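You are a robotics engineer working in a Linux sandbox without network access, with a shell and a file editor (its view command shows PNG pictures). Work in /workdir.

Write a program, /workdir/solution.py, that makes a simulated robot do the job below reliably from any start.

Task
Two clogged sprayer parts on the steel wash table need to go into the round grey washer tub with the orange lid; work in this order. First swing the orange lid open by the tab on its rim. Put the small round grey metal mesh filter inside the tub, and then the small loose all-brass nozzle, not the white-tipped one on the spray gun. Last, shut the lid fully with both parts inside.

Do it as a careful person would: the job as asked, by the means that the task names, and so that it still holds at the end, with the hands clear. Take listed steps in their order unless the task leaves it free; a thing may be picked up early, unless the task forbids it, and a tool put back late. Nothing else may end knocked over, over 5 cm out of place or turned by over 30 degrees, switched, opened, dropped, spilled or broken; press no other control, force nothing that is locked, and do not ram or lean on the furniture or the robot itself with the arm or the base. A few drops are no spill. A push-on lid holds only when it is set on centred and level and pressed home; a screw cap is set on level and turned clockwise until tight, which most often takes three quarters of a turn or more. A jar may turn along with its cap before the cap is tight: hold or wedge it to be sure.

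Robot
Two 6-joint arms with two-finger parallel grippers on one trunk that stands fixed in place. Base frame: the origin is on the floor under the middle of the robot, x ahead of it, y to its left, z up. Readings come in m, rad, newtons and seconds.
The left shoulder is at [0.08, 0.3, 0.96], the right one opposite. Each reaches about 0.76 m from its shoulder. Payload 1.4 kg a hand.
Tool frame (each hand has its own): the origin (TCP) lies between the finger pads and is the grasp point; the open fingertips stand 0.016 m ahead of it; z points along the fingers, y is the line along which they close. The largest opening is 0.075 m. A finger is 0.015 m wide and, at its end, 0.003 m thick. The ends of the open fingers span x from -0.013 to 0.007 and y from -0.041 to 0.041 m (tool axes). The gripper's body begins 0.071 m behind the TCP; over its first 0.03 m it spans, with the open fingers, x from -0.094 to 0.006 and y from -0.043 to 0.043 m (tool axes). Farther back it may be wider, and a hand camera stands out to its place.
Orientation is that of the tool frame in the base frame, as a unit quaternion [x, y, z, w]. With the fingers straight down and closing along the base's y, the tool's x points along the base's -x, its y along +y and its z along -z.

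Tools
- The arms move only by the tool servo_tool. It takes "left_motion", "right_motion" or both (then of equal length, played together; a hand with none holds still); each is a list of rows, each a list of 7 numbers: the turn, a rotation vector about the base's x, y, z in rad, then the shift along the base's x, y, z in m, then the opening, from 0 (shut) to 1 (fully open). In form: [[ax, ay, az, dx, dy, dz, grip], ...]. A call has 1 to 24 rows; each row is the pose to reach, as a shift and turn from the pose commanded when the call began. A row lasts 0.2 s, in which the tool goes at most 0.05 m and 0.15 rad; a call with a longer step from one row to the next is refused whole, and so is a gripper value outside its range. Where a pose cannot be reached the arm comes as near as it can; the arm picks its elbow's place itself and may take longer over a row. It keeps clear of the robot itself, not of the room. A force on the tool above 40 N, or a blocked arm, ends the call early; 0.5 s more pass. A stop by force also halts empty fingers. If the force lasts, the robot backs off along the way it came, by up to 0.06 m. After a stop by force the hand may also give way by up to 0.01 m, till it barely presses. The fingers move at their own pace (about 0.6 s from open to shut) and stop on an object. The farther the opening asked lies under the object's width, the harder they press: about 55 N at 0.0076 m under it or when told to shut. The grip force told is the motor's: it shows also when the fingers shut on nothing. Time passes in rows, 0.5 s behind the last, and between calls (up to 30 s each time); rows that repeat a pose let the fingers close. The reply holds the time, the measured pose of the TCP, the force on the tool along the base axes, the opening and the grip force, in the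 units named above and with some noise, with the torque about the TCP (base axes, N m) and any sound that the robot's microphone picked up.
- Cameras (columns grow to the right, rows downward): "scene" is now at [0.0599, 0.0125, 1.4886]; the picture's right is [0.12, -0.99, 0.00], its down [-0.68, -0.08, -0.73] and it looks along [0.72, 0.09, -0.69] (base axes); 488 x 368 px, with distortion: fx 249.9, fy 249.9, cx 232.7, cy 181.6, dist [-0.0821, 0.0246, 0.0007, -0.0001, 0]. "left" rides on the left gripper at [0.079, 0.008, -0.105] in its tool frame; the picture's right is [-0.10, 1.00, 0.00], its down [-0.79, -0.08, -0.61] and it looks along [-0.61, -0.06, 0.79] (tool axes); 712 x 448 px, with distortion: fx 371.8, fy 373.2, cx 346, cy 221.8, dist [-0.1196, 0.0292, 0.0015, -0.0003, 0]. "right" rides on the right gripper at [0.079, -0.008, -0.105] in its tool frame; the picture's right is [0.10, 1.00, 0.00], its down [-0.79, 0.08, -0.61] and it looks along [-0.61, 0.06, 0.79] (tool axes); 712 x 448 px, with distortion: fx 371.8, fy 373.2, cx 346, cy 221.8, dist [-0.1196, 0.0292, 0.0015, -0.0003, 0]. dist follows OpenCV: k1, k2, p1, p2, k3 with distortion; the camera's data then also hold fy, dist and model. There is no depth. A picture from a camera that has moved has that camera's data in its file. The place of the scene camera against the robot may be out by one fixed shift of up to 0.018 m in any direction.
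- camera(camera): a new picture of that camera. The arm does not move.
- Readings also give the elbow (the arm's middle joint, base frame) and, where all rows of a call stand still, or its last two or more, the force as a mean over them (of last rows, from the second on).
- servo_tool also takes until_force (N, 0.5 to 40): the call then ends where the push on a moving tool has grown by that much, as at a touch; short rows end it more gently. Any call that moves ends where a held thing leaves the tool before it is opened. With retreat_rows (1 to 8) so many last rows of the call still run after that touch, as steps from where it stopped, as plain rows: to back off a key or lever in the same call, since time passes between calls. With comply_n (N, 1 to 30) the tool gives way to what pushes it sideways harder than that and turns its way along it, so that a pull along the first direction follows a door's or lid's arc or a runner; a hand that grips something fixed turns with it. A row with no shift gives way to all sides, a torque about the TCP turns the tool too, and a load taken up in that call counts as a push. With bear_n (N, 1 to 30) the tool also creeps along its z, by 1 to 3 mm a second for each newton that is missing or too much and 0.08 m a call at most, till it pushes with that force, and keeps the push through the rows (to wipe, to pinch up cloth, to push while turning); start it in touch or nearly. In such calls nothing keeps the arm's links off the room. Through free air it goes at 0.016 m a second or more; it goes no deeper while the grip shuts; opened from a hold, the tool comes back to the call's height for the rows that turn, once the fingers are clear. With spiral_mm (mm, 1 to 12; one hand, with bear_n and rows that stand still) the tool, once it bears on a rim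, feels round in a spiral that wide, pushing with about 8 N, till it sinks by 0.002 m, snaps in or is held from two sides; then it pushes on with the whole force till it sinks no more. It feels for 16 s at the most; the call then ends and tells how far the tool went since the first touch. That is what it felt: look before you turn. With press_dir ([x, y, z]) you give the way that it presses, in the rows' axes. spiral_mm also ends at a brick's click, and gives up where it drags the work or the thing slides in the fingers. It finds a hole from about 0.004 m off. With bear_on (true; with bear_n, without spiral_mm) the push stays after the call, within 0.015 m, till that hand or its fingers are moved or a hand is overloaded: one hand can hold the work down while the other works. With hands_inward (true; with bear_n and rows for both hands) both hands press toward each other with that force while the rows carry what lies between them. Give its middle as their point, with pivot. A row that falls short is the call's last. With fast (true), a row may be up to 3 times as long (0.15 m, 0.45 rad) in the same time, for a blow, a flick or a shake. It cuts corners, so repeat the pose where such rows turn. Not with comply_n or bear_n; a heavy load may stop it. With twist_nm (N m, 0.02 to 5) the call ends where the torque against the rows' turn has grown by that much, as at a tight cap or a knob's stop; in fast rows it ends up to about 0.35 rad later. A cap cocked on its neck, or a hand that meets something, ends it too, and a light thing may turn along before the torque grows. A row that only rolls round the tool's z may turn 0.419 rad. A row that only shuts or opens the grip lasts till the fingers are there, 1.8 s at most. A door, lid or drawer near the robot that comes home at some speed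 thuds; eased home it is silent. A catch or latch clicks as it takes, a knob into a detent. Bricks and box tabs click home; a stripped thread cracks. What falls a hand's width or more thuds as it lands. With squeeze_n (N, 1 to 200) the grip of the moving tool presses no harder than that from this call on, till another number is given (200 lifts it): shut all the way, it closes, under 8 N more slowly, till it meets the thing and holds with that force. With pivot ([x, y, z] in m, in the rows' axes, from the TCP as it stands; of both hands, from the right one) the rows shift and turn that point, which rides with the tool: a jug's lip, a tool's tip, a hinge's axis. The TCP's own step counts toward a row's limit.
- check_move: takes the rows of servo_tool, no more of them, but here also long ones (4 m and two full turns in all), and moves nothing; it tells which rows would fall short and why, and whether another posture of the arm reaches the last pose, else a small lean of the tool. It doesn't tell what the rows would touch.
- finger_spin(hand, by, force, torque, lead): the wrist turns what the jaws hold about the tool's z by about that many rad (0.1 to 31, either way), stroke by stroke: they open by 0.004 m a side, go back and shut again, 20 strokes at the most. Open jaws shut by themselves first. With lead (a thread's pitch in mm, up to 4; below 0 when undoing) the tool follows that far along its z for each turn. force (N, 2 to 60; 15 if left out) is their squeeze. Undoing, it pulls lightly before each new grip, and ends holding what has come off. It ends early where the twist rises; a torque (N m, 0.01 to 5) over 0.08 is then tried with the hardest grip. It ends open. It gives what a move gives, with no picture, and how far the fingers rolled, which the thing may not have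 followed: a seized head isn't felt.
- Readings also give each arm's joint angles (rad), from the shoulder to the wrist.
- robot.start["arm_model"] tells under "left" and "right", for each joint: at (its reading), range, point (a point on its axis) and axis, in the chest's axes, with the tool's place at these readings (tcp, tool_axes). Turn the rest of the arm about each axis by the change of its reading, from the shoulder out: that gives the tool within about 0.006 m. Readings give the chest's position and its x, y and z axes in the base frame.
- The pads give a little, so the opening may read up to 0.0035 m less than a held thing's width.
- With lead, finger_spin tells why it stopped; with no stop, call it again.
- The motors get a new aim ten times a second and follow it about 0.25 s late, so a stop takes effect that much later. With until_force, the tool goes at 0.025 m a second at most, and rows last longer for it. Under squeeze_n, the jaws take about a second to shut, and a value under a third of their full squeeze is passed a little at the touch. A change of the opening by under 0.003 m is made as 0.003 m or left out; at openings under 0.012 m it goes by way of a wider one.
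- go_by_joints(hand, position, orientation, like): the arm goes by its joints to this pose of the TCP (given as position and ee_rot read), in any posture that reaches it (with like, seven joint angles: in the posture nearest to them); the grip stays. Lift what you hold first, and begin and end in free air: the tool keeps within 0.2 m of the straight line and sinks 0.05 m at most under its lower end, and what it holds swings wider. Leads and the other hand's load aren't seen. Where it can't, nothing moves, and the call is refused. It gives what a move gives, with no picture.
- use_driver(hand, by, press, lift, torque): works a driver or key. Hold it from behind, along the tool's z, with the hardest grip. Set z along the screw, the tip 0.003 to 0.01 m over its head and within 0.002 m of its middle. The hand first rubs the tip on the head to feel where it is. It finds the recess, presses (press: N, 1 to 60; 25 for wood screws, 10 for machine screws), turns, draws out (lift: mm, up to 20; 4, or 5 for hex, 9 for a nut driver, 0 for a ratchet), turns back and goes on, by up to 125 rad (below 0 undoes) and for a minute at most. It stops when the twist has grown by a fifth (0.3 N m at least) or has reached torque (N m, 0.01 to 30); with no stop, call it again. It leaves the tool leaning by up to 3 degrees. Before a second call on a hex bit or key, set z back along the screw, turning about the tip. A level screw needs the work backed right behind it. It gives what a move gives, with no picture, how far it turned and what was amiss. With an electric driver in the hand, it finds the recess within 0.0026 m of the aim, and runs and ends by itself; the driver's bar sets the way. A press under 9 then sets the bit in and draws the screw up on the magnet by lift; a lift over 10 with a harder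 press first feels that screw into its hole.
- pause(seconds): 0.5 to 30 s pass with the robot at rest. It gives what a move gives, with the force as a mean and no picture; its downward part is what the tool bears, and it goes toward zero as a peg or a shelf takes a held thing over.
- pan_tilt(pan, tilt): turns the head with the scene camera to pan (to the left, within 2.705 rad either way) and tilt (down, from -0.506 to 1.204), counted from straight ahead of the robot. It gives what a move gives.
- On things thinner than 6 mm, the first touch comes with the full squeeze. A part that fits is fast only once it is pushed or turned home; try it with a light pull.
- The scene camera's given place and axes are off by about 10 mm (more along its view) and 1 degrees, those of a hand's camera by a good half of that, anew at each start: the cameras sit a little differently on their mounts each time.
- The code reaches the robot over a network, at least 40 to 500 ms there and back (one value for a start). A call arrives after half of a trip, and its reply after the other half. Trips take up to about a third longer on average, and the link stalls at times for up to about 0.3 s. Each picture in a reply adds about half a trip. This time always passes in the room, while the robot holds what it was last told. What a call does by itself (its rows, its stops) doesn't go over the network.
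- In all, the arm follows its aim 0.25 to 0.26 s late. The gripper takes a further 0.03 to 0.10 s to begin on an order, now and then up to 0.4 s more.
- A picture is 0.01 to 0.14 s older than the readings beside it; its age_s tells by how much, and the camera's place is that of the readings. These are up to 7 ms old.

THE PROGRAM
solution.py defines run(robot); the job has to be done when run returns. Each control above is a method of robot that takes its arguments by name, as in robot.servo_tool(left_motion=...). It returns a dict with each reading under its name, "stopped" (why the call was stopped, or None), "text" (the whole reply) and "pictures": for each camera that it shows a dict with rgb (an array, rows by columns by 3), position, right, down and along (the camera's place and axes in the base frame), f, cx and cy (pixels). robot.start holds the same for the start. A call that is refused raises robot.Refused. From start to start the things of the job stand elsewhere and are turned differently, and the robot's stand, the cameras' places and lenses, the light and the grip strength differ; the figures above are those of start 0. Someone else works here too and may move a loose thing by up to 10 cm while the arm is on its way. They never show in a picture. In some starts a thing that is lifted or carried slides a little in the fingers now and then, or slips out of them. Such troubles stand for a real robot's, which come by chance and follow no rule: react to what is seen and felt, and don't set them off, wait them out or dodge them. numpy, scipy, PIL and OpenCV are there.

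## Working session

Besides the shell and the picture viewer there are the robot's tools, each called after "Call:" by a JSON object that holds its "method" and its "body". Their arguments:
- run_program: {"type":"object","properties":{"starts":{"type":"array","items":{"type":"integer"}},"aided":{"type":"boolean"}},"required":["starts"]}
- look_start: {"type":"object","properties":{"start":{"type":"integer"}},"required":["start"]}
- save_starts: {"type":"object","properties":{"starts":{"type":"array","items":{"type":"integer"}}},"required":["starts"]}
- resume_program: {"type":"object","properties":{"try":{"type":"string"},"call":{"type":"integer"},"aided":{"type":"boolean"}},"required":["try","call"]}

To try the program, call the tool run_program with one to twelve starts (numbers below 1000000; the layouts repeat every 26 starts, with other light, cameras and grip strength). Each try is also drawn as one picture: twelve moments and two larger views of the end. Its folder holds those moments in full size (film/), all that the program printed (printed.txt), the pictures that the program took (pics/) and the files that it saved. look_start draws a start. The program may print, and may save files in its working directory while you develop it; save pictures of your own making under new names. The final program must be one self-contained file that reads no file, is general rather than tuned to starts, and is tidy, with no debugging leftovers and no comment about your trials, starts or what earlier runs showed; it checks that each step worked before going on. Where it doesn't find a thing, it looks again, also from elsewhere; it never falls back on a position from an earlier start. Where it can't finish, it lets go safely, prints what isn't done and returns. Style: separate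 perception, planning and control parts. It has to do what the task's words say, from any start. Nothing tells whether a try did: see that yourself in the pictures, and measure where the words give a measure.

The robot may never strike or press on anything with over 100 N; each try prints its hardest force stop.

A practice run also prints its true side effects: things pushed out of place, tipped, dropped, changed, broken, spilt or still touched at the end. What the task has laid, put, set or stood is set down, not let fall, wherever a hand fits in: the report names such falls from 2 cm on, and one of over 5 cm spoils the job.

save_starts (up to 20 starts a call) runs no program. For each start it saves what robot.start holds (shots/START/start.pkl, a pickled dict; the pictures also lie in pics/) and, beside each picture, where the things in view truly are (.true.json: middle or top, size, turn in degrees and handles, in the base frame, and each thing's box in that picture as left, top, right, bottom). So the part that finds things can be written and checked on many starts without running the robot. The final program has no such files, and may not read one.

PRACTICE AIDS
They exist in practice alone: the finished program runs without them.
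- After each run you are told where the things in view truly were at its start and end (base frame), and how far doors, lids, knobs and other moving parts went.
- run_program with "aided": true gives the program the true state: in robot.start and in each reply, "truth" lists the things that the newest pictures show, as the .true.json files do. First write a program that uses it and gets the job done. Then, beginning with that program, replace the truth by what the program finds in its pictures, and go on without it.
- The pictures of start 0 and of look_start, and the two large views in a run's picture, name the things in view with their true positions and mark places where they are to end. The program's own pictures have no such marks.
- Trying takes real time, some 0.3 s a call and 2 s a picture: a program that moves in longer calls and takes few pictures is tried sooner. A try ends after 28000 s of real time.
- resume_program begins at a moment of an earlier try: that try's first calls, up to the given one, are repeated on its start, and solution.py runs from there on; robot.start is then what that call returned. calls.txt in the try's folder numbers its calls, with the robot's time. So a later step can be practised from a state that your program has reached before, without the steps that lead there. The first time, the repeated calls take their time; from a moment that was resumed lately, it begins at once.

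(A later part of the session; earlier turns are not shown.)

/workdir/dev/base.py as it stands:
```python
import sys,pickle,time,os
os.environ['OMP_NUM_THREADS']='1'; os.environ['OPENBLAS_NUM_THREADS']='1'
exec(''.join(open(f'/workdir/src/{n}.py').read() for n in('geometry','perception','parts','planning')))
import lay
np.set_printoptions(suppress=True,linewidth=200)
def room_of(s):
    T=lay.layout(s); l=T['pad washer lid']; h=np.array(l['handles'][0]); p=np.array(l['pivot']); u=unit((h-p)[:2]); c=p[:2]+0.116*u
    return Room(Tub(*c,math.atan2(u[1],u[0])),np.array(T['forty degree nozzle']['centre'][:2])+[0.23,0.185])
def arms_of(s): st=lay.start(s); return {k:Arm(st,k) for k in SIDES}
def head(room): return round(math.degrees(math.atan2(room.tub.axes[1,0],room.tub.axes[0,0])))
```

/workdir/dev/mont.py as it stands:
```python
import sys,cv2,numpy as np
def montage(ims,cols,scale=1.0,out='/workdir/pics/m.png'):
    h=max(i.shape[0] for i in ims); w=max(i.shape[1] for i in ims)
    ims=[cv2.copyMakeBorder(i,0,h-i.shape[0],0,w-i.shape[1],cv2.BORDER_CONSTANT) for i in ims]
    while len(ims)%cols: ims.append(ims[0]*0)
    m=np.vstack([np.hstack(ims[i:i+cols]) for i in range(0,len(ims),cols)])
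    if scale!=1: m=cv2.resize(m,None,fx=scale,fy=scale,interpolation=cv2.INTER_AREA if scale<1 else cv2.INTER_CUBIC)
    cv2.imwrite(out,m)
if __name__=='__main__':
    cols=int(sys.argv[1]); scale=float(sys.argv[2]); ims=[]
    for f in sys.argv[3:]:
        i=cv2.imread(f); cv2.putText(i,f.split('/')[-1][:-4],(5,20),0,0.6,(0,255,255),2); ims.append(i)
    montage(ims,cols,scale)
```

```bash
cd /workdir && cat runs/018_start19/notes.txt | cut -c1-220; cat src/planning.py
```

```text
  6    lid scene True [114 115   0  82] angle -0.0+-0.1 true [ 0.581  0.038 -1.146 -0.   ] err [  7.7 -15.4   0.1]
  6 see_furniture foamer [ 0.878 -0.012] edge 0.426 err [  8.2 -11.8] (0s)
  8    lid left True [92 93  3 45] angle -0.0+-0.1 true [ 0.581  0.038 -1.146 -0.   ] err [-5.  -8.9  1.3]
 11    lid left True [71 73  6 18] angle -0.0+-0.1 true [ 0.581  0.038 -1.146 -0.   ] err [-12.3  -8.1  -0.3]
 14    lid right True [60 62  4 37] angle 0.0+-0.1 true [ 0.581  0.038 -1.146 -0.   ] err [-6.8 -3.   0.2]
 16    lid right True [73 75 14 16] angle 0.0+-0.1 true [ 0.581  0.038 -1.146 -0.   ] err [-0.9  2.5  0.2]
 16 see_furniture foamer [0.868 0.007] edge 0.418 err [-2.1  6.6] (0s)
 16 plan_turn left up [-0.89  0.   -0.45] -1>-85 (0s)
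 18 route left legs 2 clear 32 (0s)
 20    lid left True [31 41  3 17] angle 0.1+-0.1 true [ 0.581  0.038 -1.146 -0.   ] err [-1.2  2.5  0.4]
 29 set_grip left 0.000 -> 0.0600 tip z 0.8957 (0s)
 48    lid scene True [115 115   2  10] angle 0.1+-0.1 true [  0.593   0.051 -82.525  -0.   ] err [-0.6  1.9  0.5]
 50    lid scene True [115 115   0   5] angle 0.0+-0.7 true [  0.593   0.051 -82.525  -0.   ] err [-0.5  2.1  0.6]
 53    lid right True [48 56  2 18] angle 0.8+-0.4 true [  0.593   0.051 -82.525  -0.   ] err [-2.   1.4  0.2]
 57    lid right False [24 54 12 12] angle 0.8+-0.4 true [  0.593   0.051 -82.525  -0.   ] err [-2.   1.4  0.2]
 58    lid scene True [103 104   0   4] angle 0.8+-0.4 true [  0.593   0.051 -82.525  -0.   ] err [-1.8  1.6  0.2]
 64    lid scene True [97 97  0  9] angle 4.4+-0.9 true [  0.593   0.051 -82.525   4.1  ] err [-1.2  2.   0.6]
 65    lid right False [30 62  9 15] angle 4.4+-0.9 true [  0.593   0.051 -82.525   4.1  ] err [-1.2  2.   0.6]
 65 flick right cost 0.2 height 0.075 (0s)
 65 plan_stroke right-1 cost 4.0 4>90 (3s)
 68    lid right True [41 61 21 12] angle 3.1+-0.4 true [  0.593   0.051 -82.525   4.1  ] err [1.7 3.6 2.7]
 72    lid right False [34 67 19 11] angle 3.1+-0.4 true [  0.593   0.051 -82.525   4.1  ] err [1.7 3.6 2.7]
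 73    lid scene True [111 111   0   4] angle 3.2+-0.4 true [  0.593   0.051 -82.525   4.1  ] err [1.8 3.3 2.5]
 88    lid right True [41 55  6 42] angle 90.0+-0.8 true [  0.593   0.051 -82.525  89.207] err [ 7.9 -0.   0.9]
 90    lid scene True [110 115   3   6] angle 89.8+-0.5 true [  0.593   0.051 -82.525  89.207] err [2.5 2.4 0.9]
 91 look m scene 0.45 [ 0.595 -0.165  0.808] next 0.43 err [10.5  6.1 -0. ] tilt 0 (1s)
 94 look m right 0.72 [ 0.586 -0.165  0.811] next 0.34 err [1.9 6.4 3. ] tilt 0 (1s)
 94 plan_transfer right cost 0.0 up [-0.41 -0.   -0.91] y [-0.28  0.96 -0.  ] clutter 167 (1s)
 97 look m right 0.71 [ 0.584 -0.169  0.814] err [0.1 2.1 5.8] tilt 0 (0s)
103 look m right 0.73 [ 0.585 -0.168  0.812] err [0.8 3.2 4.4] tilt 0 (0s)
107 set_grip right 0.000 -> 0.0305 tip z 0.8079 (0s)
107 MOVED foam cannon mesh filter [0.585, -0.173, 0.808] -> [0.567, -0.177, 0.859] tilt 2 from tub 0.229
109 held err [-0.5  2.6  1.8] tilt 2
110 route right legs 2 clear 37 (0s)
112    lid right True [23 27  4 10] angle 89.6+-0.5 true [  0.593   0.051 -82.525  89.207] err [3.7 4.6 1.3]
115 MOVED foam cannon mesh filter [0.586, 0.0, 0.873] -> [0.593, 0.011, 0.849] tilt 11 from tub 0.040
116 MOVED foam cannon mesh filter [0.593, 0.011, 0.849] -> [0.602, 0.022, 0.833] tilt 12 from tub 0.030
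120 set_grip right 0.043 -> 0.0434 tip z 0.8288 (0s)
123 look m right 0.06L [ 0.574 -0.049  0.839] next 0.04 MISS [] [0.599, 0.018, 0.82] (1s)
124 route right legs 2 clear 24 (0s)
126 look m right 0.64 [0.602 0.03  0.82 ] next 0.25 err [ 2.9 12.2 -0.3] tilt 0 (1s)
128 look b scene 0.76 [0.514 0.207 0.817] next 0.48 err [1.  4.9 0. ] tilt 0 (1s)
131 look b left 0.72 [0.509 0.205 0.817] next 0.01 err [-4.2  3.2  0.3] tilt 0 (1s)
131 plan_transfer left cost 2.8 up [-0.59 -0.   -0.81] y [ 0.93  0.38 -0.  ] clutter 167 (2s)
132 route left legs 2 clear 32 (0s)
135 look b left 0.70 [0.508 0.207 0.817] err [-4.9  5.2 -0.3] tilt 0 (0s)
141 look b left 0.64 [0.507 0.206 0.815] err [-6.4  3.7 -2. ] tilt 0 (0s)
144 set_grip left 0.000 -> 0.0148 tip z 0.8154 (0s)
146 held err [-4.6  8.1 -3.6] tilt 3
146 route left legs 4 clear 34 (1s)
149    lid left None [] angle 89.6+-0.5 true [  0.593   0.051 -82.525  89.207] err [3.7 4.6 1.3]
150    lid scene True [48 53  0  4] angle 89.5+-0.5 true [  0.593   0.051 -82.525  89.207] err [3.8 5.  1.4]
155 MOVED clogged brass nozzle [0.592, -0.017, 0.866] -> [0.605, -0.016, 0.846] tilt 14 from tub 0.068
157 MOVED clogged brass nozzle [0.609, -0.018, 0.849] -> [0.613, -0.013, 0.829] tilt 0 from tub 0.067
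158 set_grip left 0.028 -> 0.0278 tip z 0.8527 (0s)
161 look b left 0.53 [ 0.614 -0.009  0.833] next -0.35 err [0.8 3.9 4.5] tilt 0 (2s)
161 plan_stroke left0 cost 2.0 90>3 (7s)
162 set_grip left 0.000 -> 0.0000 tip z 0.9480 (0s)
162 route left legs 4 clear 34 (1s)
164    lid left True [43 61  4 12] angle 88.9+-0.4 true [  0.593   0.051 -82.525  89.207] err [4.  6.  1.3]
167    lid left True [42 57  3 10] angle 88.8+-0.3 true [  0.593   0.051 -82.525  89.207] err [3.5 6.3 1. ]
186    ! ['heard: click', 'stopped in row 12 (left hand): the arm was blocked (hand on something outside); the commanded pose is now the measured one', 'stopped in row 12 (left hand): the arm was blocked (hand on somethi
188    lid left True [34 55  2 41] angle 0.3+-0.5 true [  0.593   0.051 -82.525   0.   ] err [1.6 4.6 2.1]
190    lid scene True [115 115   1   5] angle -0.6+-0.7 true [  0.593   0.051 -82.525   0.   ] err [2.8 5.6 1.1]
190 plan_turn left up [-0.89  0.   -0.45] -81>-1 (0s)
193    lid left False [13 44 20  9] angle -0.6+-0.7 true [  0.593   0.051 -82.525   0.   ] err [2.8 5.6 1.1]
194    lid scene True [115 115   0   4] angle -0.6+-0.6 true [  0.593   0.051 -82.525   0.   ] err [3.  5.7 0.9]
200 settle miss 5.8 (0s)
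204 settle miss 11.7 (0s)
204 MOVED foam cannon mesh filter [0.599, 0.018, 0.82] -> [0.61, -0.005, 0.82] tilt 0 from tub 0.058
204 MOVED pad washer [0.593, 0.053, 0.855] -> [0.608, 0.031, 0.855] tilt 0 from tub 0.025
205 set_grip left 0.000 -> 0.0000 tip z 0.9033 (0s)
209    lid scene True [115 115   5  10] angle -0.5+-0.5 true [  0.605   0.024 -87.144   0.5  ] err [5.  6.1 1.1]
212    lid scene True [115 115   0   5] angle 0.0+-0.7 true [  0.605   0.024 -86.573   0.6  ] err [4.1 6.7 1.1]
212 SETBACK the tub's hinge block is out of reach
213    lid scene True [115 115   0   5] angle -0.1+-0.7 true [  0.605   0.024 -86.573   0.6  ] err [4.1 6.9 1.2]
213 SETBACK the tub's hinge block is out of reach
214    lid scene True [115 115   0   5] angle -0.1+-0.7 true [  0.605   0.024 -86.573   0.6  ] err [4.3 6.9 1.2]
214 SETBACK the tub's hinge block is out of reach


# ---------------------------------------------------------------------------
# Planning: poses and paths in joint space that keep clear of the room
# ---------------------------------------------------------------------------

def orientation_grid(directions=600, rolls=24):
    """Evenly spread tool orientations that point neither up nor back."""
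    k = np.arange(directions) + 0.5
    height, bearing = 1 - 2 * k / directions, k * np.pi * (3 - math.sqrt(5))
    z = np.c_[np.sqrt(1 - height ** 2) * np.cos(bearing), np.sqrt(1 - height ** 2) * np.sin(bearing), height]
    z = z[(z[:, 2] < 0.6) & (z[:, 0] > -0.5)]
    y = unit(np.cross(UP, z))
    frames = np.stack([np.cross(y, z), y, z], 2)
    return (frames[:, None] @ turn(np.outer(np.arange(rolls) * 2 * np.pi / rolls, UP))).reshape(-1, 3, 3)


ORIENTATIONS = orientation_grid()


def shortfall(value, wanted):
    """A cost that is 0 from the wanted value up, and 1 at a value of 0."""
    return np.maximum(1 - value / wanted, 0) ** 2


def densify(path, step=0.04):
    rows = [path[0]]
    for a, b in zip(path, path[1:]):
        rows += list(np.linspace(a, b, int(np.abs(b - a).max() / step) + 2)[1:])
    return np.array(rows)


class Reach:
    """One arm in the room, with the lid at a given angle and the fingers at a given opening."""

    def __init__(self, arm, room, angle, width, load=None, bare=None):
        self.arm, self.room, self.angle, self.width, self.bare = arm, room, angle, width, bare
        plus, minus, rest = hand_balls(arm.side, width)
        self.hand = np.vstack([plus, minus, rest] + ([] if load is None else [load]))
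        ends = np.nonzero(plus[:, 2] > -0.025)[0]
        self.ends = {1: ends, -1: ends + len(plus), 0: np.r_[ends, ends + len(plus)]}

    def gaps(self, q):
        """For each joint row and each ball, the room left to the lid's plate and to everything else."""
        middles, radii = self.arm.balls(q, self.hand)
        plate, others = self.room.gaps(middles, self.angle, self.bare)
        return plate - radii, others - radii

    def clearance(self, q):
        return np.minimum(*self.gaps(q)).min(1)

    def escape(self, q, prefer, wanted=0.03, legs=3):
        """A way of straight legs out of a tight pose, as joint rows from that pose on."""
        path = [q]
        spread = np.vstack([[0, 0, 0], 0.45 * ORIENTATIONS[::24 * 7, :, 2], -0.45 * ORIENTATIONS[::24 * 7, :, 2]])
        steps = np.array([0.008, 0.02, 0.035, 0.05])
        for _ in range(legs):
            pos, rot = self.arm.forward(path[-1])
            ways = unit(np.vstack([unit(prefer) + spread, unit(prefer) + 2.5 * spread[1:]]))
            rows, slack = self.arm.inverse((pos + ways[:, None] * steps[:, None]).reshape(-1, 3), rot[None])
            room = np.minimum(*self.gaps(rows))
            cost = shortfall(room, wanted).max(1) + 0.1 * shortfall(room, 2 * wanted).mean(1) + 5.0 * (slack < 0.02)
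            best = np.argmin(cost.reshape(len(ways), -1) @ [1, 1, 1, 1.5] - 0.5 * ways @ unit(prefer))
            path += list(rows.reshape(len(ways), -1, 6)[best])
            if self.clearance(path[-1])[0] >= wanted:
                break
        return path

    def route(self, start, goal):
        """A free path between two postures, with as wide a margin as can be found; or None."""
        ends = np.array([start, goal])
        at_ends = self.clearance(ends) - 0.003
        for margin in (0.03, 0.02, 0.012):
            def advance(a, b):
                """The last free posture on the straight way from a to b."""
                rows = densify([a, b])
                apart = np.abs(rows[:, None] - ends).max(2)
                needed = np.minimum((at_ends + margin * apart).min(1), margin)
                blocked = (self.clearance(rows) < needed) | ~(self.workable(rows) | (apart.min(1) < 0.3))
                return rows[max(np.argmax(blocked) - 2, 0)] if blocked.any() else b
            paths = [self._connect(start, goal, advance, np.random.default_rng(seed)) for seed in range(3)]
            paths = [self._shorten(path, advance) for path in paths if path]
            if paths:
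                return min(paths, key=lambda path: np.linalg.norm(np.diff(path, axis=0), axis=1).sum())
        return None

    def _connect(self, start, goal, advance, rng):
        """Grows a tree of free postures from either end till the two meet."""
        if advance(start, goal) is goal:
            return [start, goal]
        low, high = self.arm.limits.T
        trees = [[[start]], [[goal]]]
        for attempt in range(200):
            pos, rot = self.arm.forward(start + (goal - start) * np.clip(rng.normal(0.5, 0.5), 0, 1))
            shifted, slack = self.arm.inverse(pos + rng.normal([0, 0, 0.06], 0.05), rot)
            via = shifted if slack > 0.1 else self.arm.inverse(pos, rot)[0]
            via = np.clip(via + rng.normal(0, 0.05 + attempt / 300, 6), low + 0.15, high - 0.15)
            branches = []
            for tree in trees[::1 if attempt % 2 else -1]:
                branch = min(tree, key=lambda branch: np.linalg.norm(branch[-1] - via))
                via = advance(branch[-1], via)
                branches.append(branch + [via])
                if np.abs(via - branch[-1]).max() > 0.05:
                    tree.append(branches[-1])
            if branches[0][-1] is branches[1][-1]:
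                first, second = branches[::1 if attempt % 2 else -1]
                return first + second[-2::-1]
        return None

    def workable(self, q):
        """Whether the servo, which is given poses, can be led through these postures."""
        back, slack = self.arm.inverse(*self.arm.forward(q))
        return (slack > 0.02) & (np.abs(back - q).max(1) < 0.05)

    @staticmethod
    def _shorten(path, advance):
        path = path if len(path) == 2 else list(densify(path, 0.2))
        short, k = [path[0]], 0
        while k < len(path) - 1:
            k = next((j for j in range(len(path) - 1, k + 1, -1) if advance(path[k], path[j]) is path[j]), k + 1)
            short.append(path[k])
        return short


def plan_view(reach, mount, now, places, odds, distance, unlike):
    """The cost of the best posture that shows a hand's camera the likeliest place and others too, and that posture.

    The places have to lie in the upper half of the picture, which the fingers leave open."""
    lens, axes, _ = mount
    tub, target, ray = reach.room.tub, places[np.argmax(odds)], unit(axes @ [0, -0.31, 1])
    rots = ORIENTATIONS[ORIENTATIONS[:, 2] @ ray < -0.35]
    eyes = target - distance * rots @ ray
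    q, slack = reach.arm.inverse(eyes - rots @ lens, rots)
    ok = slack > 0.12
    if ok.any():
        ok[ok] = reach.clearance(q[ok]) > 0.035
    if not ok.any():
        return np.inf, None
    q, eyes, rots = q[ok], eyes[ok], rots[ok]
    cost = (2.5 * rots[:, 2] @ ray + 0.3 * np.linalg.norm(q - now, axis=1) + 5 * distance
            + 5 * tub.hides(np.tile(target, (len(q), 1)), eyes, reach.angle))
    if unlike:
        cost += np.maximum(1.8 - cdist(q, unlike).min(1), 0)
    best = np.argsort(cost)[:80]
    x, y, z = np.moveaxis((places - eyes[best, None]) @ rots[best] @ axes, -1, 0)
    seen = (np.abs(x) < 0.75 * z) & (np.abs(y + 0.33 * z) < 0.17 * z) & (z < 0.45)
    view, place = np.nonzero(seen)
    seen[view, place] = ~tub.hides(places[place], eyes[best[view]], reach.angle)
    cost = cost[best] - np.log(seen @ odds / odds.max() + 0.3)
    return cost.min(), q[best[np.argmin(cost)]]


UNDER, TOP = -1, 1
NIB = np.array([-0.002, 0.0, TIP])      # the middle of a finger's end, on its pad
STATIONS = np.linspace(TIP, -0.03, 14)
FINGER_END = finger_balls(np.c_[STATIONS, np.array([np.interp(-STATIONS, -FINGER[:, 0], c) for c in FINGER.T[1:]]).T])


class Touch:
    """One way of touching the lid: with the +y or -y finger of an open hand (1, -1), or with a shut hand (0)."""

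    def __init__(self, arm, finger, face):
        self.arm, self.finger, self.face = arm, finger, face
        self.width = JAW if finger else 0.0
        self.nib = NIB + [0, finger * JAW / 2, 0]
        self.mirrors = [finger] if finger else [1, -1]

    def positions(self, tub, angle, rots, spots):
        """Where the TCP is when the finger just touches, with its end over these spots of the lid's plane."""
        balls = np.vstack([FINGER_END * [1, m, 1, 1] for m in self.mirrors])
< truncated lines 250-275 >
    for scale in scales:
        best = np.argsort(costs)[:15]
        best = np.repeat(best[np.isfinite(costs[best])], 25)
        if not len(best):
            return np.inf, None, None
        noise = scale * (np.arange(len(best)) % 25 > 0)[:, None]
        rots = rots[best] @ turn(noise * rng.normal(0, 0.09, (len(best), 3)))
        extras = extras[best] + noise * rng.normal(0, scatter, extras[best].shape)
        costs = cost_of(rots, extras)
    best = np.argmin(costs)
    return costs[best], rots[best], extras[best]


def all_pairs(rots, extras):
    extras = np.array(extras, float)
    return np.repeat(rots, len(extras), 0), np.tile(extras, (len(rots), 1))


class LidPose:
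    """A touch at one spot of the lid, kept in the tub's axes so that it follows a new estimate of the tub."""

    def __init__(self, touch, tub, angle, rot, spot, cost=0.0):
        self.touch, self.angle, self.spot, self.cost = touch, angle, np.array(spot), cost
        self.rot = tub.axes.T @ rot

    def pose(self, tub, off=0.0):
        rot = tub.axes @ self.rot
        pos = self.touch.positions(tub, self.angle, rot[None], self.spot[None])[0]
        return pos + off * self.touch.face * tub.lid_axes(self.angle)[:, 2], rot

    def joints(self, tub, off=0.0):
        return self.touch.arm.inverse(*self.pose(tub, off))[0]

    def toward(self, other, share):
        rot = turn(share * rotvec_of(other.rot @ self.rot.T)) @ self.rot
        return LidPose(self.touch, Tub(0, 0, 0), self.angle + share * (other.angle - self.angle), rot,
                       self.spot + share * (other.spot - self.spot))


RUN_UP = 0.025


def plan_flick(arms, room):
    """The best pose from which a finger can strike up under the tab of the shut lid."""
    tub, best = room.tub, None
    for touch in touches(arms, UNDER):
        if not touch.finger:
            continue
        arm, reach = touch.arm, Reach(touch.arm, room, 0.0, touch.width)

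        def cost_of(rots, spots):
            costs = np.full(len(rots), np.inf)
            pos = touch.positions(tub, 0.0, rots, spots)
            rows, slacks = zip(*(arm.inverse(pos + lift * UP, rots) for lift in (0, -RUN_UP, 0.06)))
            slack = np.min(slacks, 0)
            ok = slack > 0.03
            if ok.any():
                room_left = np.minimum(*(touch.clearance(reach, q[ok]) for q in rows[:2]))
                hold = np.minimum(TAB_END - spots[ok, 0], TAB_HALF - np.abs(spots[ok, 1]))
                costs[ok] = (4 * shortfall(room_left, 0.015) + 4 * shortfall(hold, 0.016) + shortfall(slack[ok], 0.3)
                             + 2 * np.maximum(touch.ramp(tub, 0.0, rots[ok]) + 0.1, 0) ** 2
                             + 1 + touch.finger * rots[ok, 2, 1])
            return costs
        level = ORIENTATIONS[-touch.finger * ORIENTATIONS[:, 2, 1] > 0.6]
        cost, rot, spot = search(cost_of, *all_pairs(level, [(0.240, 0.0)]), 0.003)
        if np.isfinite(cost) and (best is None or cost < best.cost):
            best = LidPose(touch, tub, 0.0, rot, spot, cost)
    return best


class BlockGrip:
    """A pinch across the hinge block, by which the tub can be turned on the table."""

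    STAND_OFF = 0.04

    def __init__(self, arm, lean, mirrored):
        self.arm = arm
        self.rot = turn([0, -lean, 0]) @ np.diag([1.0, -1.0, -1.0] if mirrored else [-1.0, 1.0, -1.0])

    def solve(self, tub, off=0.0):
        rot = tub.axes @ self.rot
        return self.arm.inverse(tub.middle + tub.axes @ [-0.1105, 0, 0.896] - rot @ (NIB + off * UP), rot)

    def joints(self, tub, off=0.0):
        return self.solve(tub, off)[0]

    def cost(self, room):
        """How awkward the pinch is with the tub where the room has it."""
        rows, slacks = zip(*(self.solve(room.tub, off) for off in (0.0, self.STAND_OFF)))
        if min(slacks) < 0.06:
            return np.inf
        reach = Reach(self.arm, room, 0.0, JAW)
        gaps = np.minimum(*reach.gaps(np.array(rows)))
        gaps[:, reach.ends[0]] += 0.012
        return 4 * shortfall(gaps.min(), 0.018) + 2 * shortfall(min(slacks), 0.35) if gaps.min() > 0.005 else np.inf


def plan_turn(arms, room, goal):
    """The pinch that takes the tub well on toward a goal, and the tub's places on the way; or None."""
    ends = [np.r_[tub.middle[:2], tub.heading] for tub in (room.tub, goal)]
    tubs = [Tub(*row) for row in np.linspace(*ends, int(abs(goal.heading - room.tub.heading) / 0.14) + 3)]
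    best = (np.inf, None)
    for arm, lean, mirrored in itertools.product(arms.values(), np.arange(0.4, 1.35, 0.1), (False, True)):
        grip, worst = BlockGrip(arm, lean, mirrored), 0.0
        for k, tub in enumerate(tubs):
            worst = max(worst, grip.cost(Room(tub, room.foamer)))
            if worst > best[0] or worst == np.inf:
                break
            left = len(tubs) - 1 - k
            total = worst + 0.3 * left + (left > 0)
            if k >= 2 and total < best[0]:
                best = (total, (grip, tubs[:k + 1]))
    return best[1]


# Where a finger may push the lid: the spot, how far the finger's end reaches past it, and a cost.
HOLDS = {UNDER: [(0.235, 0, 0.010, 0.0), (0.240, 0, -0.002, 0.5)],
         TOP: [(0.232, 0, 0.014, 0.0), (0.240, 0, 0.0, 0.5), (0.195, 0, 0.0, 0.5)]}
RIM_HOLDS = [(0.185, 0.06, 0.005, 0.8), (0.185, -0.06, 0.005, 0.8), (0.15, 0.085, 0.005, 1.2), (0.15, -0.085, 0.005, 1.2)]


def plan_stroke(arms, room, start, goal):
    """Lid poses that push the lid from one angle as far toward another as one touch does well."""
    face = UNDER if goal > start else TOP
    angles = np.linspace(start, goal, int(abs(goal - start) / 0.15) + 2)
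    options = [_stroke_with(touch, room, angles) for touch in touches(arms, face)]
    return min(options, key=lambda option: option[0])[1]


def _stroke_with(touch, room, angles):
    tub, arm = room.tub, touch.arm
    layers, best = [], (np.inf, None, None)
    for k, angle in enumerate(angles):
        rots = ORIENTATIONS[touch.ramp(tub, angle, ORIENTATIONS) < 0.55]
        rough, slack = arm.inverse(tub.from_lid([0.225, 0, 0], angle) - rots @ touch.nib, rots)
        keep = slack > -0.05
        if layers and keep.any():
            keep[keep] = cdist(rough[keep], layers[-1]["q"], "chebyshev").min(1) < 0.5
        if not keep.any():
            break
        rots, kinds = all_pairs(rots[keep], HOLDS[touch.face] + (RIM_HOLDS if touch.face == TOP and angle > 1.2 else []))
        spots = kinds[:, :2] + kinds[:, 2:3] * (rots[:, :, 2] @ tub.lid_axes(angle))[:, :2]
        q, slack = arm.inverse(touch.positions(tub, angle, rots, spots), rots)
        room_left = np.where(slack > 0.05, 1.0, -1.0)
        room_left[slack > 0.05] = touch.clearance(Reach(arm, room, angle, touch.width), q[slack > 0.05])
        cost = (4 * shortfall(room_left, 0.025) + 2 * shortfall(slack, 0.3) + kinds[:, 3]
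                + 4 * np.maximum(touch.ramp(tub, angle, rots), 0) ** 2)
        cost = np.where(room_left > 0.003, cost * (1 if layers else 2), np.inf)
        back = np.zeros(len(q), int)
        if layers:
            apart = cdist(q, layers[-1]["q"])
            ways = np.where(apart < 0.55, 5 * apart ** 2, np.inf) + layers[-1]["cost"] + 20 * cdist(spots, layers[-1]["spot"])
            back = ways.argmin(1)
            cost += ways.min(1)
        live = np.argsort(cost)[:min(600, np.isfinite(cost).sum())]
        if not len(live):
            break
        layers.append({"q": q[live], "rot": rots[live], "spot": spots[live], "cost": cost[live], "back": back[live]})
        left = len(angles) - 1 - k
        total = layers[-1]["cost"][0] + 2.5 * left + 4 * (left > 0)
        if k >= min(2, len(angles) - 1) and total < best[0]:
            best = (total, k, 0)
    total, last, node = best
    poses = []
    for k in range(last, -1, -1) if last else ():
        layer = layers[k]
        poses.insert(0, LidPose(touch, tub, angles[k], layer["rot"][node], layer["spot"][node], layer["cost"][node]))
        node = layer["back"][node]
    return total, poses


FINE = (1.0, 1.0, 0.7, 0.5, 0.35, 0.25)
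PINCH = np.array([-0.0035, 0.0, 0.011])     # the point of the pads that is put on a part's axis


class Grasp:
    """A way of pinching a part: the tool's orientation, and the opening that it comes down with."""

    HOVER, NEAR = 0.07, 0.022

    def __init__(self, arm, part, rot, cost=0.0):
        self.arm, self.part, self.rot, self.cost = arm, part, rot, cost
        self.width = 2 * part.radius + 0.028

    def positions(self, rots, sighting):
        """Where the TCP is when the pads lie on the part's axis, as low down as it is to be held."""
        foot = sighting.middle[2] - self.part.half_height(sighting.stance)
        pads = np.vstack([(FINGER_END + [0, self.part.grip_radius, 0, 0]) * [1, m, 1, 1] for m in (1, -1)])
        lowest = (pads[:, :3] @ rots[:, 2].T - pads[:, 3:]).min(0)
        return np.c_[sighting.middle[:2] - rots[:, :2] @ PINCH, foot + self.part.overhang(sighting.stance) - lowest]

    def joints(self, sighting, lift=0.0):
        return self.arm.inverse(self.positions(self.rot[None], sighting)[0] + lift * self.retreat(self.rot), self.rot)[0]

    @staticmethod
    def retreat(rots):
        return unit(UP - rots[..., 2])

    def load(self, sighting):
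        """The held part's middle in the tool frame."""
        return self.rot.T @ (sighting.middle - self.positions(self.rot[None], sighting)[0])


def plan_grasp(arm, room, angle, part, sighting, lean, clutter):
    """The best grasp with the tool leaning by about lean toward its camera, and the fingers clear of clutter."""
    grasp = Grasp(arm, part, None)
    reach = Reach(arm, room, angle, grasp.width, bare=sighting.middle)
    low = reach.hand[reach.hand[:, 2] > -0.025]
    yaws, leans, lists = (grid.ravel() for grid in np.meshgrid(
        np.arange(-np.pi, np.pi, 0.07), np.arange(-0.56, 0.8, 0.07), [-0.17, 0.0, 0.17]))
    rots = Rotation.from_euler("ZXY", np.c_[yaws, lists, -leans]).as_matrix() @ np.diag([-1.0, 1.0, -1.0])
    pos = grasp.positions(rots, sighting)
    rows, slacks = zip(*(arm.inverse(pos + lift * grasp.retreat(rots), rots) for lift in (0, grasp.HOVER)))
    slack = np.min(slacks, 0)
    ok = slack > 0.05
    if not ok.any():
        return None
    rots, pos, leans, lists = rots[ok], pos[ok], leans[ok], lists[ok]
    gaps = np.minimum(*reach.gaps(rows[0][ok]))
    gaps[:, reach.ends[0]] += 0.015
    room_left = np.minimum(gaps.min(1), reach.clearance(rows[1][ok]))
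    cost = (6 * shortfall(room_left, 0.02) + 2 * shortfall(slack[ok], 0.3) + ((leans - lean) / 0.3) ** 2
            + 0.05 * np.sum((rows[0][ok] - arm.at) ** 2, 1) + 6 * np.abs(lists)
            + 3 * room.tub.screens(sighting.middle, pos + grasp.NEAR * grasp.retreat(rots) + rots @ LENS, angle))
    if not part.upright(sighting.stance):
        cost += 20 * (rots[:, :, 1] @ sighting.stance[:, 2]) ** 2
    if len(clutter):
        fingers = (low[:, :3] @ rots.transpose(0, 2, 1) + pos[:, None])[..., :2]
        cost += 3 * shortfall(cKDTree(clutter[:, :2]).query(fingers)[0] - low[:, 3], 0.018).max(1)
    best = np.argmin(np.where(room_left > 0, cost, np.inf))
    return Grasp(arm, part, rots[best], cost[best]) if room_left[best] > 0 else None


class Deposit:
    """A straight way down into the tub to where a part is let go, kept in the tub's axes."""

    STEPS = np.array([0.0, 0.025, 0.05, 0.08, 0.12])

    def __init__(self, arm, rot, pos, way, fall, cost):
        self.arm, self.rot, self.pos, self.way, self.fall, self.cost = arm, rot, pos, way, fall, cost

    def joints(self, tub, lift=0.0):
        return self.arm.inverse(tub.middle + tub.axes @ (self.pos + lift * self.way), tub.axes @ self.rot)[0]


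def plan_deposit(arm, room, angle, part, load, up, taken=()):
    """The best way to set a part on the tub's floor; load is its middle in the tool frame, up its way up there.

    The further numbers that are sought are the part's place, its height over the floor, and the way's lean."""
    tub = room.tub
    reach = Reach(arm, room, angle, 2 * part.grip_radius + 0.012, load=np.r_[load, part.radius])
    near_floor = np.r_[reach.ends[0], len(reach.hand) - 1]

    def way_of(extras):
        return unit(np.c_[10 * extras[:, 3:], np.ones(len(extras))])

    def place_of(rots, extras):
        return tub.middle + np.c_[extras[:, :2], TUB_FLOOR + part.height / 2 + np.abs(extras[:, 2])] - rots @ load

    def cost_of(rots, extras, steps=Deposit.STEPS):
        costs = np.full(len(rots), np.inf)
        rows, slacks = zip(*(arm.inverse(place_of(rots, extras) + step * way_of(extras), rots) for step in steps))
        slack = np.min(slacks, 0)
        ok = (slack > 0.04) & (np.hypot(*extras[:, :2].T) < 0.068) & (np.abs(extras[:, 2]) < 0.036)
        if ok.any():
            gaps = np.array([np.minimum(*reach.gaps(q[ok])) for q in rows])
            gaps[0][:, near_floor] += 0.015
            tight = shortfall(gaps.min(2), 0.016 + 0.08 * steps[:, None])
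            askew = 2 - 2 * rots[ok, 2] @ up
            costs[ok] = (5 * tight.max(0) + 3 * tight.mean(0) + shortfall(slack[ok], 0.25) + 3 * askew
                         + (extras[ok, 2] / 0.02) ** 2)
        for place in taken:
            costs += 12 * shortfall(np.linalg.norm(extras[:, :2] + tub.middle[:2] - place[:2], axis=1), 0.055)
        return costs
    spots = box_grid([0.05, 0.05], [5, 5])
    spots = spots[np.hypot(*spots.T) < 0.06]
    rots = ORIENTATIONS[(ORIENTATIONS[:, 2, 2] < -0.55) & (np.abs(ORIENTATIONS[:, 2, 1]) < 0.7)]
    rots, extras = all_pairs(rots, np.c_[spots, np.tile([0.012, 0, 0], (len(spots), 1))])
    rough = np.argsort(cost_of(rots, extras, Deposit.STEPS[:1]))[:150]
    rots, extras = np.repeat(rots[rough], 9, 0), np.repeat(extras[rough], 9, 0)
    extras[:, 3:] = np.tile(box_grid([0.04, 0.04], [3, 3]), (len(rough), 1))
    cost, rot, extra = search(cost_of, rots, extras, [0.008, 0.008, 0.006, 0.015, 0.015], FINE)
    if rot is None:
        return None
    pos = place_of(rot[None], extra[None])[0] - tub.middle
    return Deposit(arm, tub.axes.T @ rot, tub.axes.T @ pos, tub.axes.T @ way_of(extra[None])[0], abs(extra[2]), cost)


def plan_transfer(arms, room, angle, part, sighting, clutter, taken):
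    """The grasp, by either arm and with the lid at this angle, that best suits the way into the open tub."""
    best = (np.inf, None)
    for arm in sorted(arms.values(), key=lambda arm: np.linalg.norm(arm.points[0][:2] - sighting.middle[:2])):
        for lean in (0.45, -0.35, 0.1):
            grasp = plan_grasp(arm, room, angle, part, sighting, lean, clutter)
            if grasp is None or grasp.cost > best[0]:
                continue
            deposit = plan_deposit(arm, room, room.tub.wide, part, grasp.load(sighting), grasp.rot[2], taken)
            if deposit and grasp.cost + deposit.cost < best[0]:
                best = (grasp.cost + deposit.cost, grasp)
        if best[0] < 3:
            break
    return best[1]
```

```bash
cd /workdir && cat dev/trace.py dev/shots.py; cat src/perception.py; sed -n 190,212p runs/018_start19/calls.txt | cut -c1-200
```

```text
"""trace run a b side: nib position in tub axes (believed), forces, per call"""
import sys; sys.path.insert(0,'/workdir/dev')
from base import *
def trace(run,a,b,side,nib=(0,0,0)):
    L=pickle.load(open(f'/workdir/runs/{run}/log.pkl','rb')); st=L[0]['reply']; arms={k:Arm(st,k) for k in SIDES}; B=Belief(arms); arm=arms[side]
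    for e in L:
        if e['name']=='lid': B.mean=e['after']
        if a<=e.get('n',-1)<=b and e['name']=='servo_tool' and side+'_motion' in e['kw']:
            r=e['reply']; q=B.true_joints(side,np.array(r[side+'_joint angles'])[Arm.JOINTS]); pos,rot=arm.forward(q); t=B.tub
            rows=np.array(e['kw'][side+'_motion'])
            print(e['n'],len(rows),'F' if e['kw'].get('fast') else ' ','d',(rows[-1,3:6]*1000).round(),'nib',(t.to_lid(pos+rot@(NIB+nib),B.angle)*1000).round(),'F',np.round(r[side+'_wrist_force']),'q',q.round(2),'z',(t.axes.T@rot[:,2]).round(2),'y',(t.axes.T@rot[:,1]).round(2), 'SHORT' if 'short' in r['text'] else '')
if __name__=='__main__':
    trace(sys.argv[1],int(sys.argv[2]),int(sys.argv[3]),sys.argv[4],[0,float(sys.argv[5])*JAW/2,0])
"""shots run:n:n ... -> montage of the pictures taken at those calls"""
import sys,pickle,cv2; sys.path.insert(0,'/workdir/dev')
from mont import montage
ims=[]; args=sys.argv[1:]; cols,scale=3,0.7
if args[0][0]=='-': cols,scale=args.pop(0)[1:].split(','); cols=int(cols); scale=float(scale)
for a in args:
    run,*idx=a.split(':'); L=pickle.load(open(f'/workdir/runs/{run}/log.pkl','rb'))
    for n in idx:
        e=next(e for e in L if e.get('n')==int(n))
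        for k,p in e['reply']['pictures'].items():
            im=p['rgb'][...,::-1].copy(); cv2.putText(im,f'{run[:3]}/{run.split("start")[1]} {n} {k}',(5,20),0,0.6,(0,255,255),2); ims.append(im)
montage(ims,cols,scale)


# ---------------------------------------------------------------------------
# Perception: cameras, the lid, the parts, and the errors of the arms' readings
# ---------------------------------------------------------------------------

FINGER_OUTLINE = np.array([     # a finger's silhouette near its tip: x, y from the pad, z
    [-0.0255, 0.0, -0.0107], [-0.0194, 0.0, -0.0007], [-0.0051, 0.0, 0.0162], [0.0042, 0.0007, 0.0184],
    [0.0052, 0.0032, 0.0185], [0.0052, 0.0061, 0.0023], [0.0052, 0.0074, -0.0055], [0.0052, 0.0109, -0.0167]])


def sample(image, pixels):
    return map_coordinates(image, [pixels[..., 1], pixels[..., 0]], order=1, mode="nearest")


def box_grid(half_sizes, counts):
    axes = [np.linspace(-half, half, count) for half, count in zip(half_sizes, counts)]
    return np.stack(np.meshgrid(*axes), -1).reshape(-1, len(axes))


class Camera:
    """A lens at a place; axes holds the picture's right, its down and the line of sight as columns."""

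    def __init__(self, picture, place=None, axes=None):
        self.picture = picture
        self.place = np.array(picture["position"], float) if place is None else place
        given = np.stack([picture["right"], picture["down"], picture["along"]], 1)
        self.axes = Rotation.from_matrix(given).as_matrix() if axes is None else axes
        self.focal = np.array([picture["f"], picture.get("fy", picture["f"])], float)
        self.centre = np.array([picture["cx"], picture["cy"]], float)
        self.distortion = np.array(picture.get("dist", np.zeros(5)), float)
        self.size = np.array(picture["rgb"].shape[1::-1])

    def pixels(self, points):
        local = (points - self.place) @ self.axes
        depth = np.maximum(local[..., 2], 0.01)
        x, y = np.clip(local[..., 0] / depth, -1.6, 1.6), np.clip(local[..., 1] / depth, -1.6, 1.6)
        k1, k2, p1, p2, k3 = self.distortion
        r = x * x + y * y
        bulge = 1 + r * (k1 + r * (k2 + r * k3))
        bent = [x * bulge + 2 * p1 * x * y + p2 * (r + 2 * x * x), y * bulge + 2 * p2 * x * y + p1 * (r + 2 * y * y)]
        return np.stack(bent, -1) * self.focal + self.centre

    def rays(self, pixels):
        bent = (np.reshape(pixels, (-1, 1, 2)) - self.centre) / self.focal
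        flat = cv2.undistortPoints(bent, np.eye(3), self.distortion).reshape(-1, 2)
        return unit(np.c_[flat, np.ones(len(flat))] @ self.axes.T)

    def on_plane(self, pixels, height):
        rays = self.rays(pixels)
        return self.place + rays * ((height - self.place[2]) / np.minimum(rays[:, 2], -1e-3))[:, None]

    def shows(self, pixels, border=2):
        return np.all((pixels >= border) & (pixels <= self.size - 1 - border), -1)


def lens_shift(cameras, width):
    """How far a hand's camera sits from its given place, told by the fingers in its pictures.

    The cameras are given in the tool frame, and so is the shift."""
    ends = list(zip(FINGER_OUTLINE, FINGER_OUTLINE[1:], (8, 8, 8, 3, 8, 8, 6)))
    points = np.vstack([np.linspace(a, b, n + 2)[1:-1] for a, b, n in ends]) + [0, width / 2, 0]
    ahead = points + 1e-4 * np.vstack([np.tile(unit(b - a), (n, 1)) for a, b, n in ends])
    slopes = []
    for camera in cameras:
        light = cv2.GaussianBlur(np.log(camera.picture["rgb"].astype(np.float32).mean(2) + 15), (0, 0), 1.0)
        slopes.append([cv2.Sobel(light, cv2.CV_32F, 1, 0) / 8, cv2.Sobel(light, cv2.CV_32F, 0, 1) / 8])
    lens = cameras[0]

    def best_of(shifts):
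        score = 0
        for mirror in (1, -1):
            flip = [1, mirror, 1]
            along = mirror * unit(lens.pixels(ahead * flip) - lens.pixels(points * flip))
            at = lens.pixels(points * flip - shifts[:, None]).astype(np.float32)
            for pair in slopes:
                gx, gy = (cv2.remap(slope, at, None, cv2.INTER_LINEAR) for slope in pair)
                rise = gx * along[:, 1] - gy * along[:, 0]
                rise = np.where(rise > 0, rise, -0.5 * rise)
                score = score + (rise / (rise + 0.06)).mean(1)
        return shifts[np.argmax(score)]

    rough = best_of(box_grid([0.017, 0.015, 0.028], [29, 25, 23]) @ lens.axes.T)
    return best_of(rough + box_grid([0.0015, 0.0015, 0.003], [11, 11, 11]) @ lens.axes.T)


def orange_mask(rgb):
    """The lid's pixels, cut off at half the strength of its colour."""
    r, g, b = np.moveaxis(cv2.GaussianBlur(rgb.astype(np.float32), (0, 0), 0.6), -1, 0)
    strength = np.minimum(g - b, 0.8 * (r - g))
    core = ((strength > 0.16 * r) & (r - b > 0.55 * r) & (strength > 12)).astype(np.uint8)
    core = cv2.morphologyEx(core, cv2.MORPH_OPEN, np.ones((2, 2), np.uint8))
    near = np.ones((5, 5), np.uint8)
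    typical = cv2.blur(strength * core, (7, 7)) / np.maximum(cv2.blur(core.astype(np.float32), (7, 7)), 1e-3)
    return (cv2.dilate(core, near) > 0) & (strength > 0.5 * typical)


def signed_distance(mask):
    """Pixels to the mask's edge, above zero outside it."""
    mask = mask.astype(np.uint8)
    outside = cv2.distanceTransform(1 - mask, cv2.DIST_L2, 5)
    inside = cv2.distanceTransform(mask, cv2.DIST_L2, 5)
    return cv2.GaussianBlur(np.where(mask > 0, 0.5 - inside, outside - 0.5).astype(float), (0, 0), 0.7)


def lid_outline():
    """Points round the lid in its own plane, and their outward normals."""
    start = math.asin(TAB_HALF / LID_RADIUS)
    round_ = np.linspace(start + 0.05, 2 * np.pi - start - 0.05, 90)
    rim = np.c_[np.cos(round_), np.sin(round_)]
    side = np.linspace(HINGE + LID_RADIUS + 0.002, TAB_END - 0.003, 8)
    end = np.linspace(0.003 - TAB_HALF, TAB_HALF - 0.003, 12)
    points = np.vstack([rim * LID_RADIUS + [HINGE, 0], np.c_[side, 0 * side + TAB_HALF],
                        np.c_[side, 0 * side - TAB_HALF], np.c_[0 * end + TAB_END, end]])
    return points, np.vstack([rim, np.tile([0, 1], (8, 1)), np.tile([0, -1], (8, 1)), np.tile([1, 0], (12, 1))])


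OUTLINE, OUTLINE_NORMALS = lid_outline()


def lid_silhouette(tub, angle, eye):
    """The points of the lid's rim that bound it as seen from eye."""
    local = tub.to_lid(eye, angle)
    facing = np.einsum("ij,ij->i", local[:2] - OUTLINE, OUTLINE_NORMALS) > 0
    above = local[2] > (LID_UNDER + LID_TOP) / 2
    return tub.from_lid(np.c_[OUTLINE, np.where(facing == above, LID_UNDER, LID_TOP)], angle)


def hidden(points, eye, balls):
    """Which points lie behind one of the balls (x, y, z, radius)."""
    far = np.linalg.norm(points - eye, axis=1)
    rel = balls[:, :3] - eye
    along = ((points - eye) / far[:, None]) @ rel.T
    beside = (rel ** 2).sum(1) - along ** 2
    return np.any((beside < balls[:, 3] ** 2) & (along > 0) & (along < far[:, None]), 1)


class LidFit:
    """Lays the lid's outline on its edge in one picture.

    The unknowns are the tub's x, y and heading, the lid's angle, the camera's shift and turn,
    and by how many pixels the mask is too wide."""

    def __init__(self, camera, blockers):
        self.camera, self.blockers = camera, blockers
        self.mask = orange_mask(camera.picture["rgb"])
        self.field = None

    def moved(self, guess):
        return Camera(self.camera.picture, self.camera.place + guess[4:7], turn(guess[7:10]) @ self.camera.axes)

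    def focus(self, guess, margin):
        """Keeps the orange patches that lie near the expected lid; tells whether there are any."""
        pixels = self.moved(guess).pixels(lid_silhouette(Tub(*guess[:3]), guess[3], self.camera.place))
        region = cv2.fillConvexPoly(np.zeros(self.mask.shape, np.uint8), cv2.convexHull(pixels.astype(np.int32)), 1)
        region = cv2.distanceTransform(1 - region, cv2.DIST_L2, 3) <= margin
        count, labels, stats, _ = cv2.connectedComponentsWithStats(self.mask.astype(np.uint8))
        inside = np.bincount(labels[region], minlength=count) * (np.arange(count) > 0)
        if inside.max() < 40:
            return False
        kept = np.isin(labels, np.nonzero(inside >= max(10, 0.03 * inside.max()))[0]).astype(np.uint8)
        rims = cv2.findContours(kept, cv2.RETR_EXTERNAL, cv2.CHAIN_APPROX_NONE)[0]
        self.field = signed_distance(cv2.drawContours(kept, rims, -1, 1, -1))
        return True

    def visible(self, guess):
        tub, camera = Tub(*guess[:3]), self.moved(guess)
        points = lid_silhouette(tub, guess[3], camera.place)
        covered = tub.hides(points, camera.place, guess[3], plate=False)
        return camera.shows(camera.pixels(points), 4) & ~covered & ~hidden(points, self.camera.place, self.blockers)

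    def misses(self, guess, seen):
        points = lid_silhouette(Tub(*guess[:3]), guess[3], self.camera.place)[seen]
        return sample(self.field, self.moved(guess).pixels(points)) + guess[10]

    def badness(self, guess, tolerance):
        """The mean of a bounded miss over the outline; what can't be seen counts as half wrong."""
        seen = self.visible(guess)
        miss = (self.misses(guess, seen) / tolerance) ** 2
        return (np.sum(miss / (1 + miss)) + 0.5 * np.sum(~seen)) / len(seen)

    def solve(self, guess, mean, spread, tolerances):
        """The likeliest unknowns, their covariance, and the misses of the outline's visible points."""
        root = np.linalg.cholesky(spread)
        white = np.linalg.solve(root, guess - mean)
        for tolerance in tolerances:
            seen = self.visible(mean + root @ white)

            def errors(w):
                miss = self.misses(mean + root @ w, seen) / tolerance
                return np.r_[0.7 * np.sign(miss) * np.sqrt(np.log1p(miss ** 2)), w]
            result = least_squares(errors, white, max_nfev=12, ftol=1e-3)
            white = result.x
        guess = mean + root @ white
        return guess, root @ np.linalg.inv(result.jac.T @ result.jac) @ root.T, self.misses(guess, seen)


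class Belief:
    """A Gaussian estimate of the tub, the lid's angle, the scene camera's error and the arms' errors.

    An arm's error is an offset and a slope for each joint, and a small turn of its camera."""

    SCENE = slice(4, 10)
    HANDS = {"left": slice(10, 25), "right": slice(25, 40)}

    def __init__(self, arms):
        self.arms = arms
        hand = np.r_[0.012, 0.03, 0.03, 0.03, 0.03, 0.045, np.full(6, 0.013), np.full(3, 0.01)]
        self.mean = np.zeros(40)
        self.spread = np.diag(np.r_[0.1, 0.1, 2.0, 0.002, np.full(3, 0.015), np.full(3, 0.018), hand, hand] ** 2)
        self.mounts = {}

    @property
    def tub(self):
        return Tub(*self.mean[:3])

    @property
    def angle(self):
        return float(self.mean[3])

    def doubt(self, place=0.0, heading=0.0, angle=0.0):
        """Allows for the tub or its lid having moved by about so much."""
        self.spread[:4, :4] += np.diag(np.square([place, place, heading, angle]))

    def expect_angle(self, angle, doubt):
        self.spread[3, :] = self.spread[:, 3] = 0
        self.mean[3], self.spread[3, 3] = angle, doubt ** 2

    def joint_error(self, side, q):
        error = self.mean[self.HANDS[side]]
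        return error[:6] + error[6:12] * (q - self.arms[side].at)

    def true_joints(self, side, read):
        return read + self.joint_error(side, read)

    def read_joints(self, side, true):
        return true - self.joint_error(side, true - self.joint_error(side, true))

    def camera(self, name, picture):
        """The camera as it truly stood, how the state moves it (shift, turn), and the covariance of the rest."""
        given = Camera(picture)
        moves = np.zeros((6, len(self.mean)))
        if name == "scene":
            moves[:, self.SCENE] = np.eye(6)
            error = self.mean[self.SCENE]
            return Camera(picture, given.place + error[:3], turn(error[3:]) @ given.axes), moves, 1e-7 * np.eye(6)
        arm, (lens, axes, shift) = self.arms[name], self.mounts[name]
        rot = given.axes @ axes.T
        read = arm.inverse(given.place - rot @ lens, rot)[0]
        pos, rot = arm.forward(self.true_joints(name, read))
        tilt = turn(self.mean[self.HANDS[name]][12:])
        tips = np.array([0.0, 0.0, TIP])
        offset = rot @ (tips + tilt @ (lens + shift - tips))
        speed = arm.jacobian(read)
        speed[:3] += np.cross(speed[3:].T, offset).T
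        about_tips = np.vstack([np.cross(rot.T, offset - rot @ tips).T, rot])
        moves[:, self.HANDS[name]] = np.hstack([speed, speed * (read - arm.at), about_tips])
        return Camera(picture, pos + offset, rot @ tilt @ axes), moves, 0.0025 ** 2 * speed @ speed.T + 1e-7 * np.eye(6)

    def observe_lid(self, name, picture, blockers):
        """Takes in one picture; tells whether the lid is where it was expected, or None if too little of it shows."""
        camera, moves, noise = self.camera(name, picture)
        link = np.vstack([np.eye(4, len(self.mean)), moves, np.zeros(len(self.mean))])
        spread = link @ self.spread @ link.T
        spread[4:10, 4:10] += noise
        spread[10, 10] = 0.4 ** 2
        mean = np.r_[self.mean[:4], np.zeros(7)]
        fit = LidFit(camera, blockers)
        blur = self._pixel_doubt(fit, mean, spread)
        if fit.visible(mean).sum() < 20 and blur < 30:
            return None
        if not fit.focus(mean, 2 * blur):
            return False
        tolerances = [t for t in (30, 10, 4) if t < blur] + [2, 1]
        results = [fit.solve(guess, mean, spread, tolerances) for guess in self._guesses(fit, mean, spread, blur)]
        guess, narrowed, misses = max(results, key=lambda result: np.sum(np.abs(result[2]) < 1.5))
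        surprise = (guess - mean) @ np.linalg.solve(spread, guess - mean)
        fitting = np.sum(np.abs(misses) < 1.5)
        self.quality = (fitting, len(misses), surprise, blur)
        if fitting < 0.6 * len(misses) or surprise > 60:
            return False
        if fitting < 20:
            return None
        gain = self.spread @ link.T @ np.linalg.inv(spread)
        self.mean += gain @ (guess - mean)
        self.spread -= gain @ (spread - narrowed) @ gain.T
        return True

    @staticmethod
    def _pixel_doubt(fit, mean, spread):
        """By how many pixels the lid's outline may lie off in the picture."""
        def drawn(guess):
            return fit.moved(guess).pixels(Tub(*guess[:3]).from_lid(np.c_[OUTLINE, 0 * OUTLINE[:, 0]][::9], guess[3]))
        shifts = [(drawn(mean + 0.01 * column) - drawn(mean)) * 100 for column in np.linalg.cholesky(spread).T]
        return 3 + float(np.median(np.sqrt(np.sum(np.square(shifts), (0, 2)))))

    @staticmethod
    def _guesses(fit, mean, spread, blur):
        """Where to begin the fit: as expected, and at the best lid angle and heading where these are unsure."""
        guesses = [mean]
        if spread[3, 3] > 0.1 ** 2:
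            scan = [np.r_[mean[:3], angle, mean[4:]] for angle in np.arange(0, 1.67, 0.06)]
            guesses.append(min(scan, key=lambda guess: fit.badness(guess, 0.012 * fit.camera.focal[0])))
        if spread[2, 2] > 0.04 ** 2:
            placed = fit.solve(guesses[-1], mean, spread, [t for t in (30, 10) if t < blur] + [4, 2])[0]
            swing = min(3 * math.sqrt(spread[2, 2]), math.pi)
            scan = [placed + offset * np.eye(11)[2] for offset in np.arange(-swing, swing, 0.04)]
            guesses.append(min(scan, key=lambda guess: fit.badness(guess, 1.5)))
        return guesses

    def find_tub(self, picture, blockers):
        """Looks for the lid anywhere on the table in a scene picture."""
        camera = self.camera("scene", picture)[0]
        count, labels, stats, middles = cv2.connectedComponentsWithStats(orange_mask(picture["rgb"]).astype(np.uint8))
        tub = self.tub
        offset = tub.from_lid([HINGE, 0, LID_TOP], self.angle) - tub.middle
        places = camera.on_plane(middles, offset[2]) - offset
        on_table = (places[:, 0] > 0.25) & (places[:, 0] < 0.9) & (np.abs(places[:, 1]) < 0.5)
        areas = stats[:, cv2.CC_STAT_AREA] * on_table * (np.arange(count) > 0)
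        if areas.max() < 100:
            return False
        self.mean[:2] = places[np.argmax(areas), :2]
        self.doubt(place=0.05, heading=0.3)
        return self.observe_lid("scene", picture, blockers)
190 300.2 s camera
191 301.8 s servo_tool
192 305.4 s servo_tool
193 305.6 s camera
194 305.9 s camera
195 306.9 s servo_tool
196 307.8 s servo_tool
197 308.9 s servo_tool
198 309.9 s servo_tool
199 310.7 s servo_tool
200 311.6 s servo_tool
201 312.6 s servo_tool
202 313.5 s servo_tool
203 314.4 s servo_tool
204 315.2 s servo_tool
205 316.5 s servo_tool
206 317.4 s servo_tool
207 318.7 s servo_tool
208 319.7 s servo_tool
209 319.9 s camera
210 321.8 s servo_tool
211 325.8 s servo_tool
212 326.0 s camera
```

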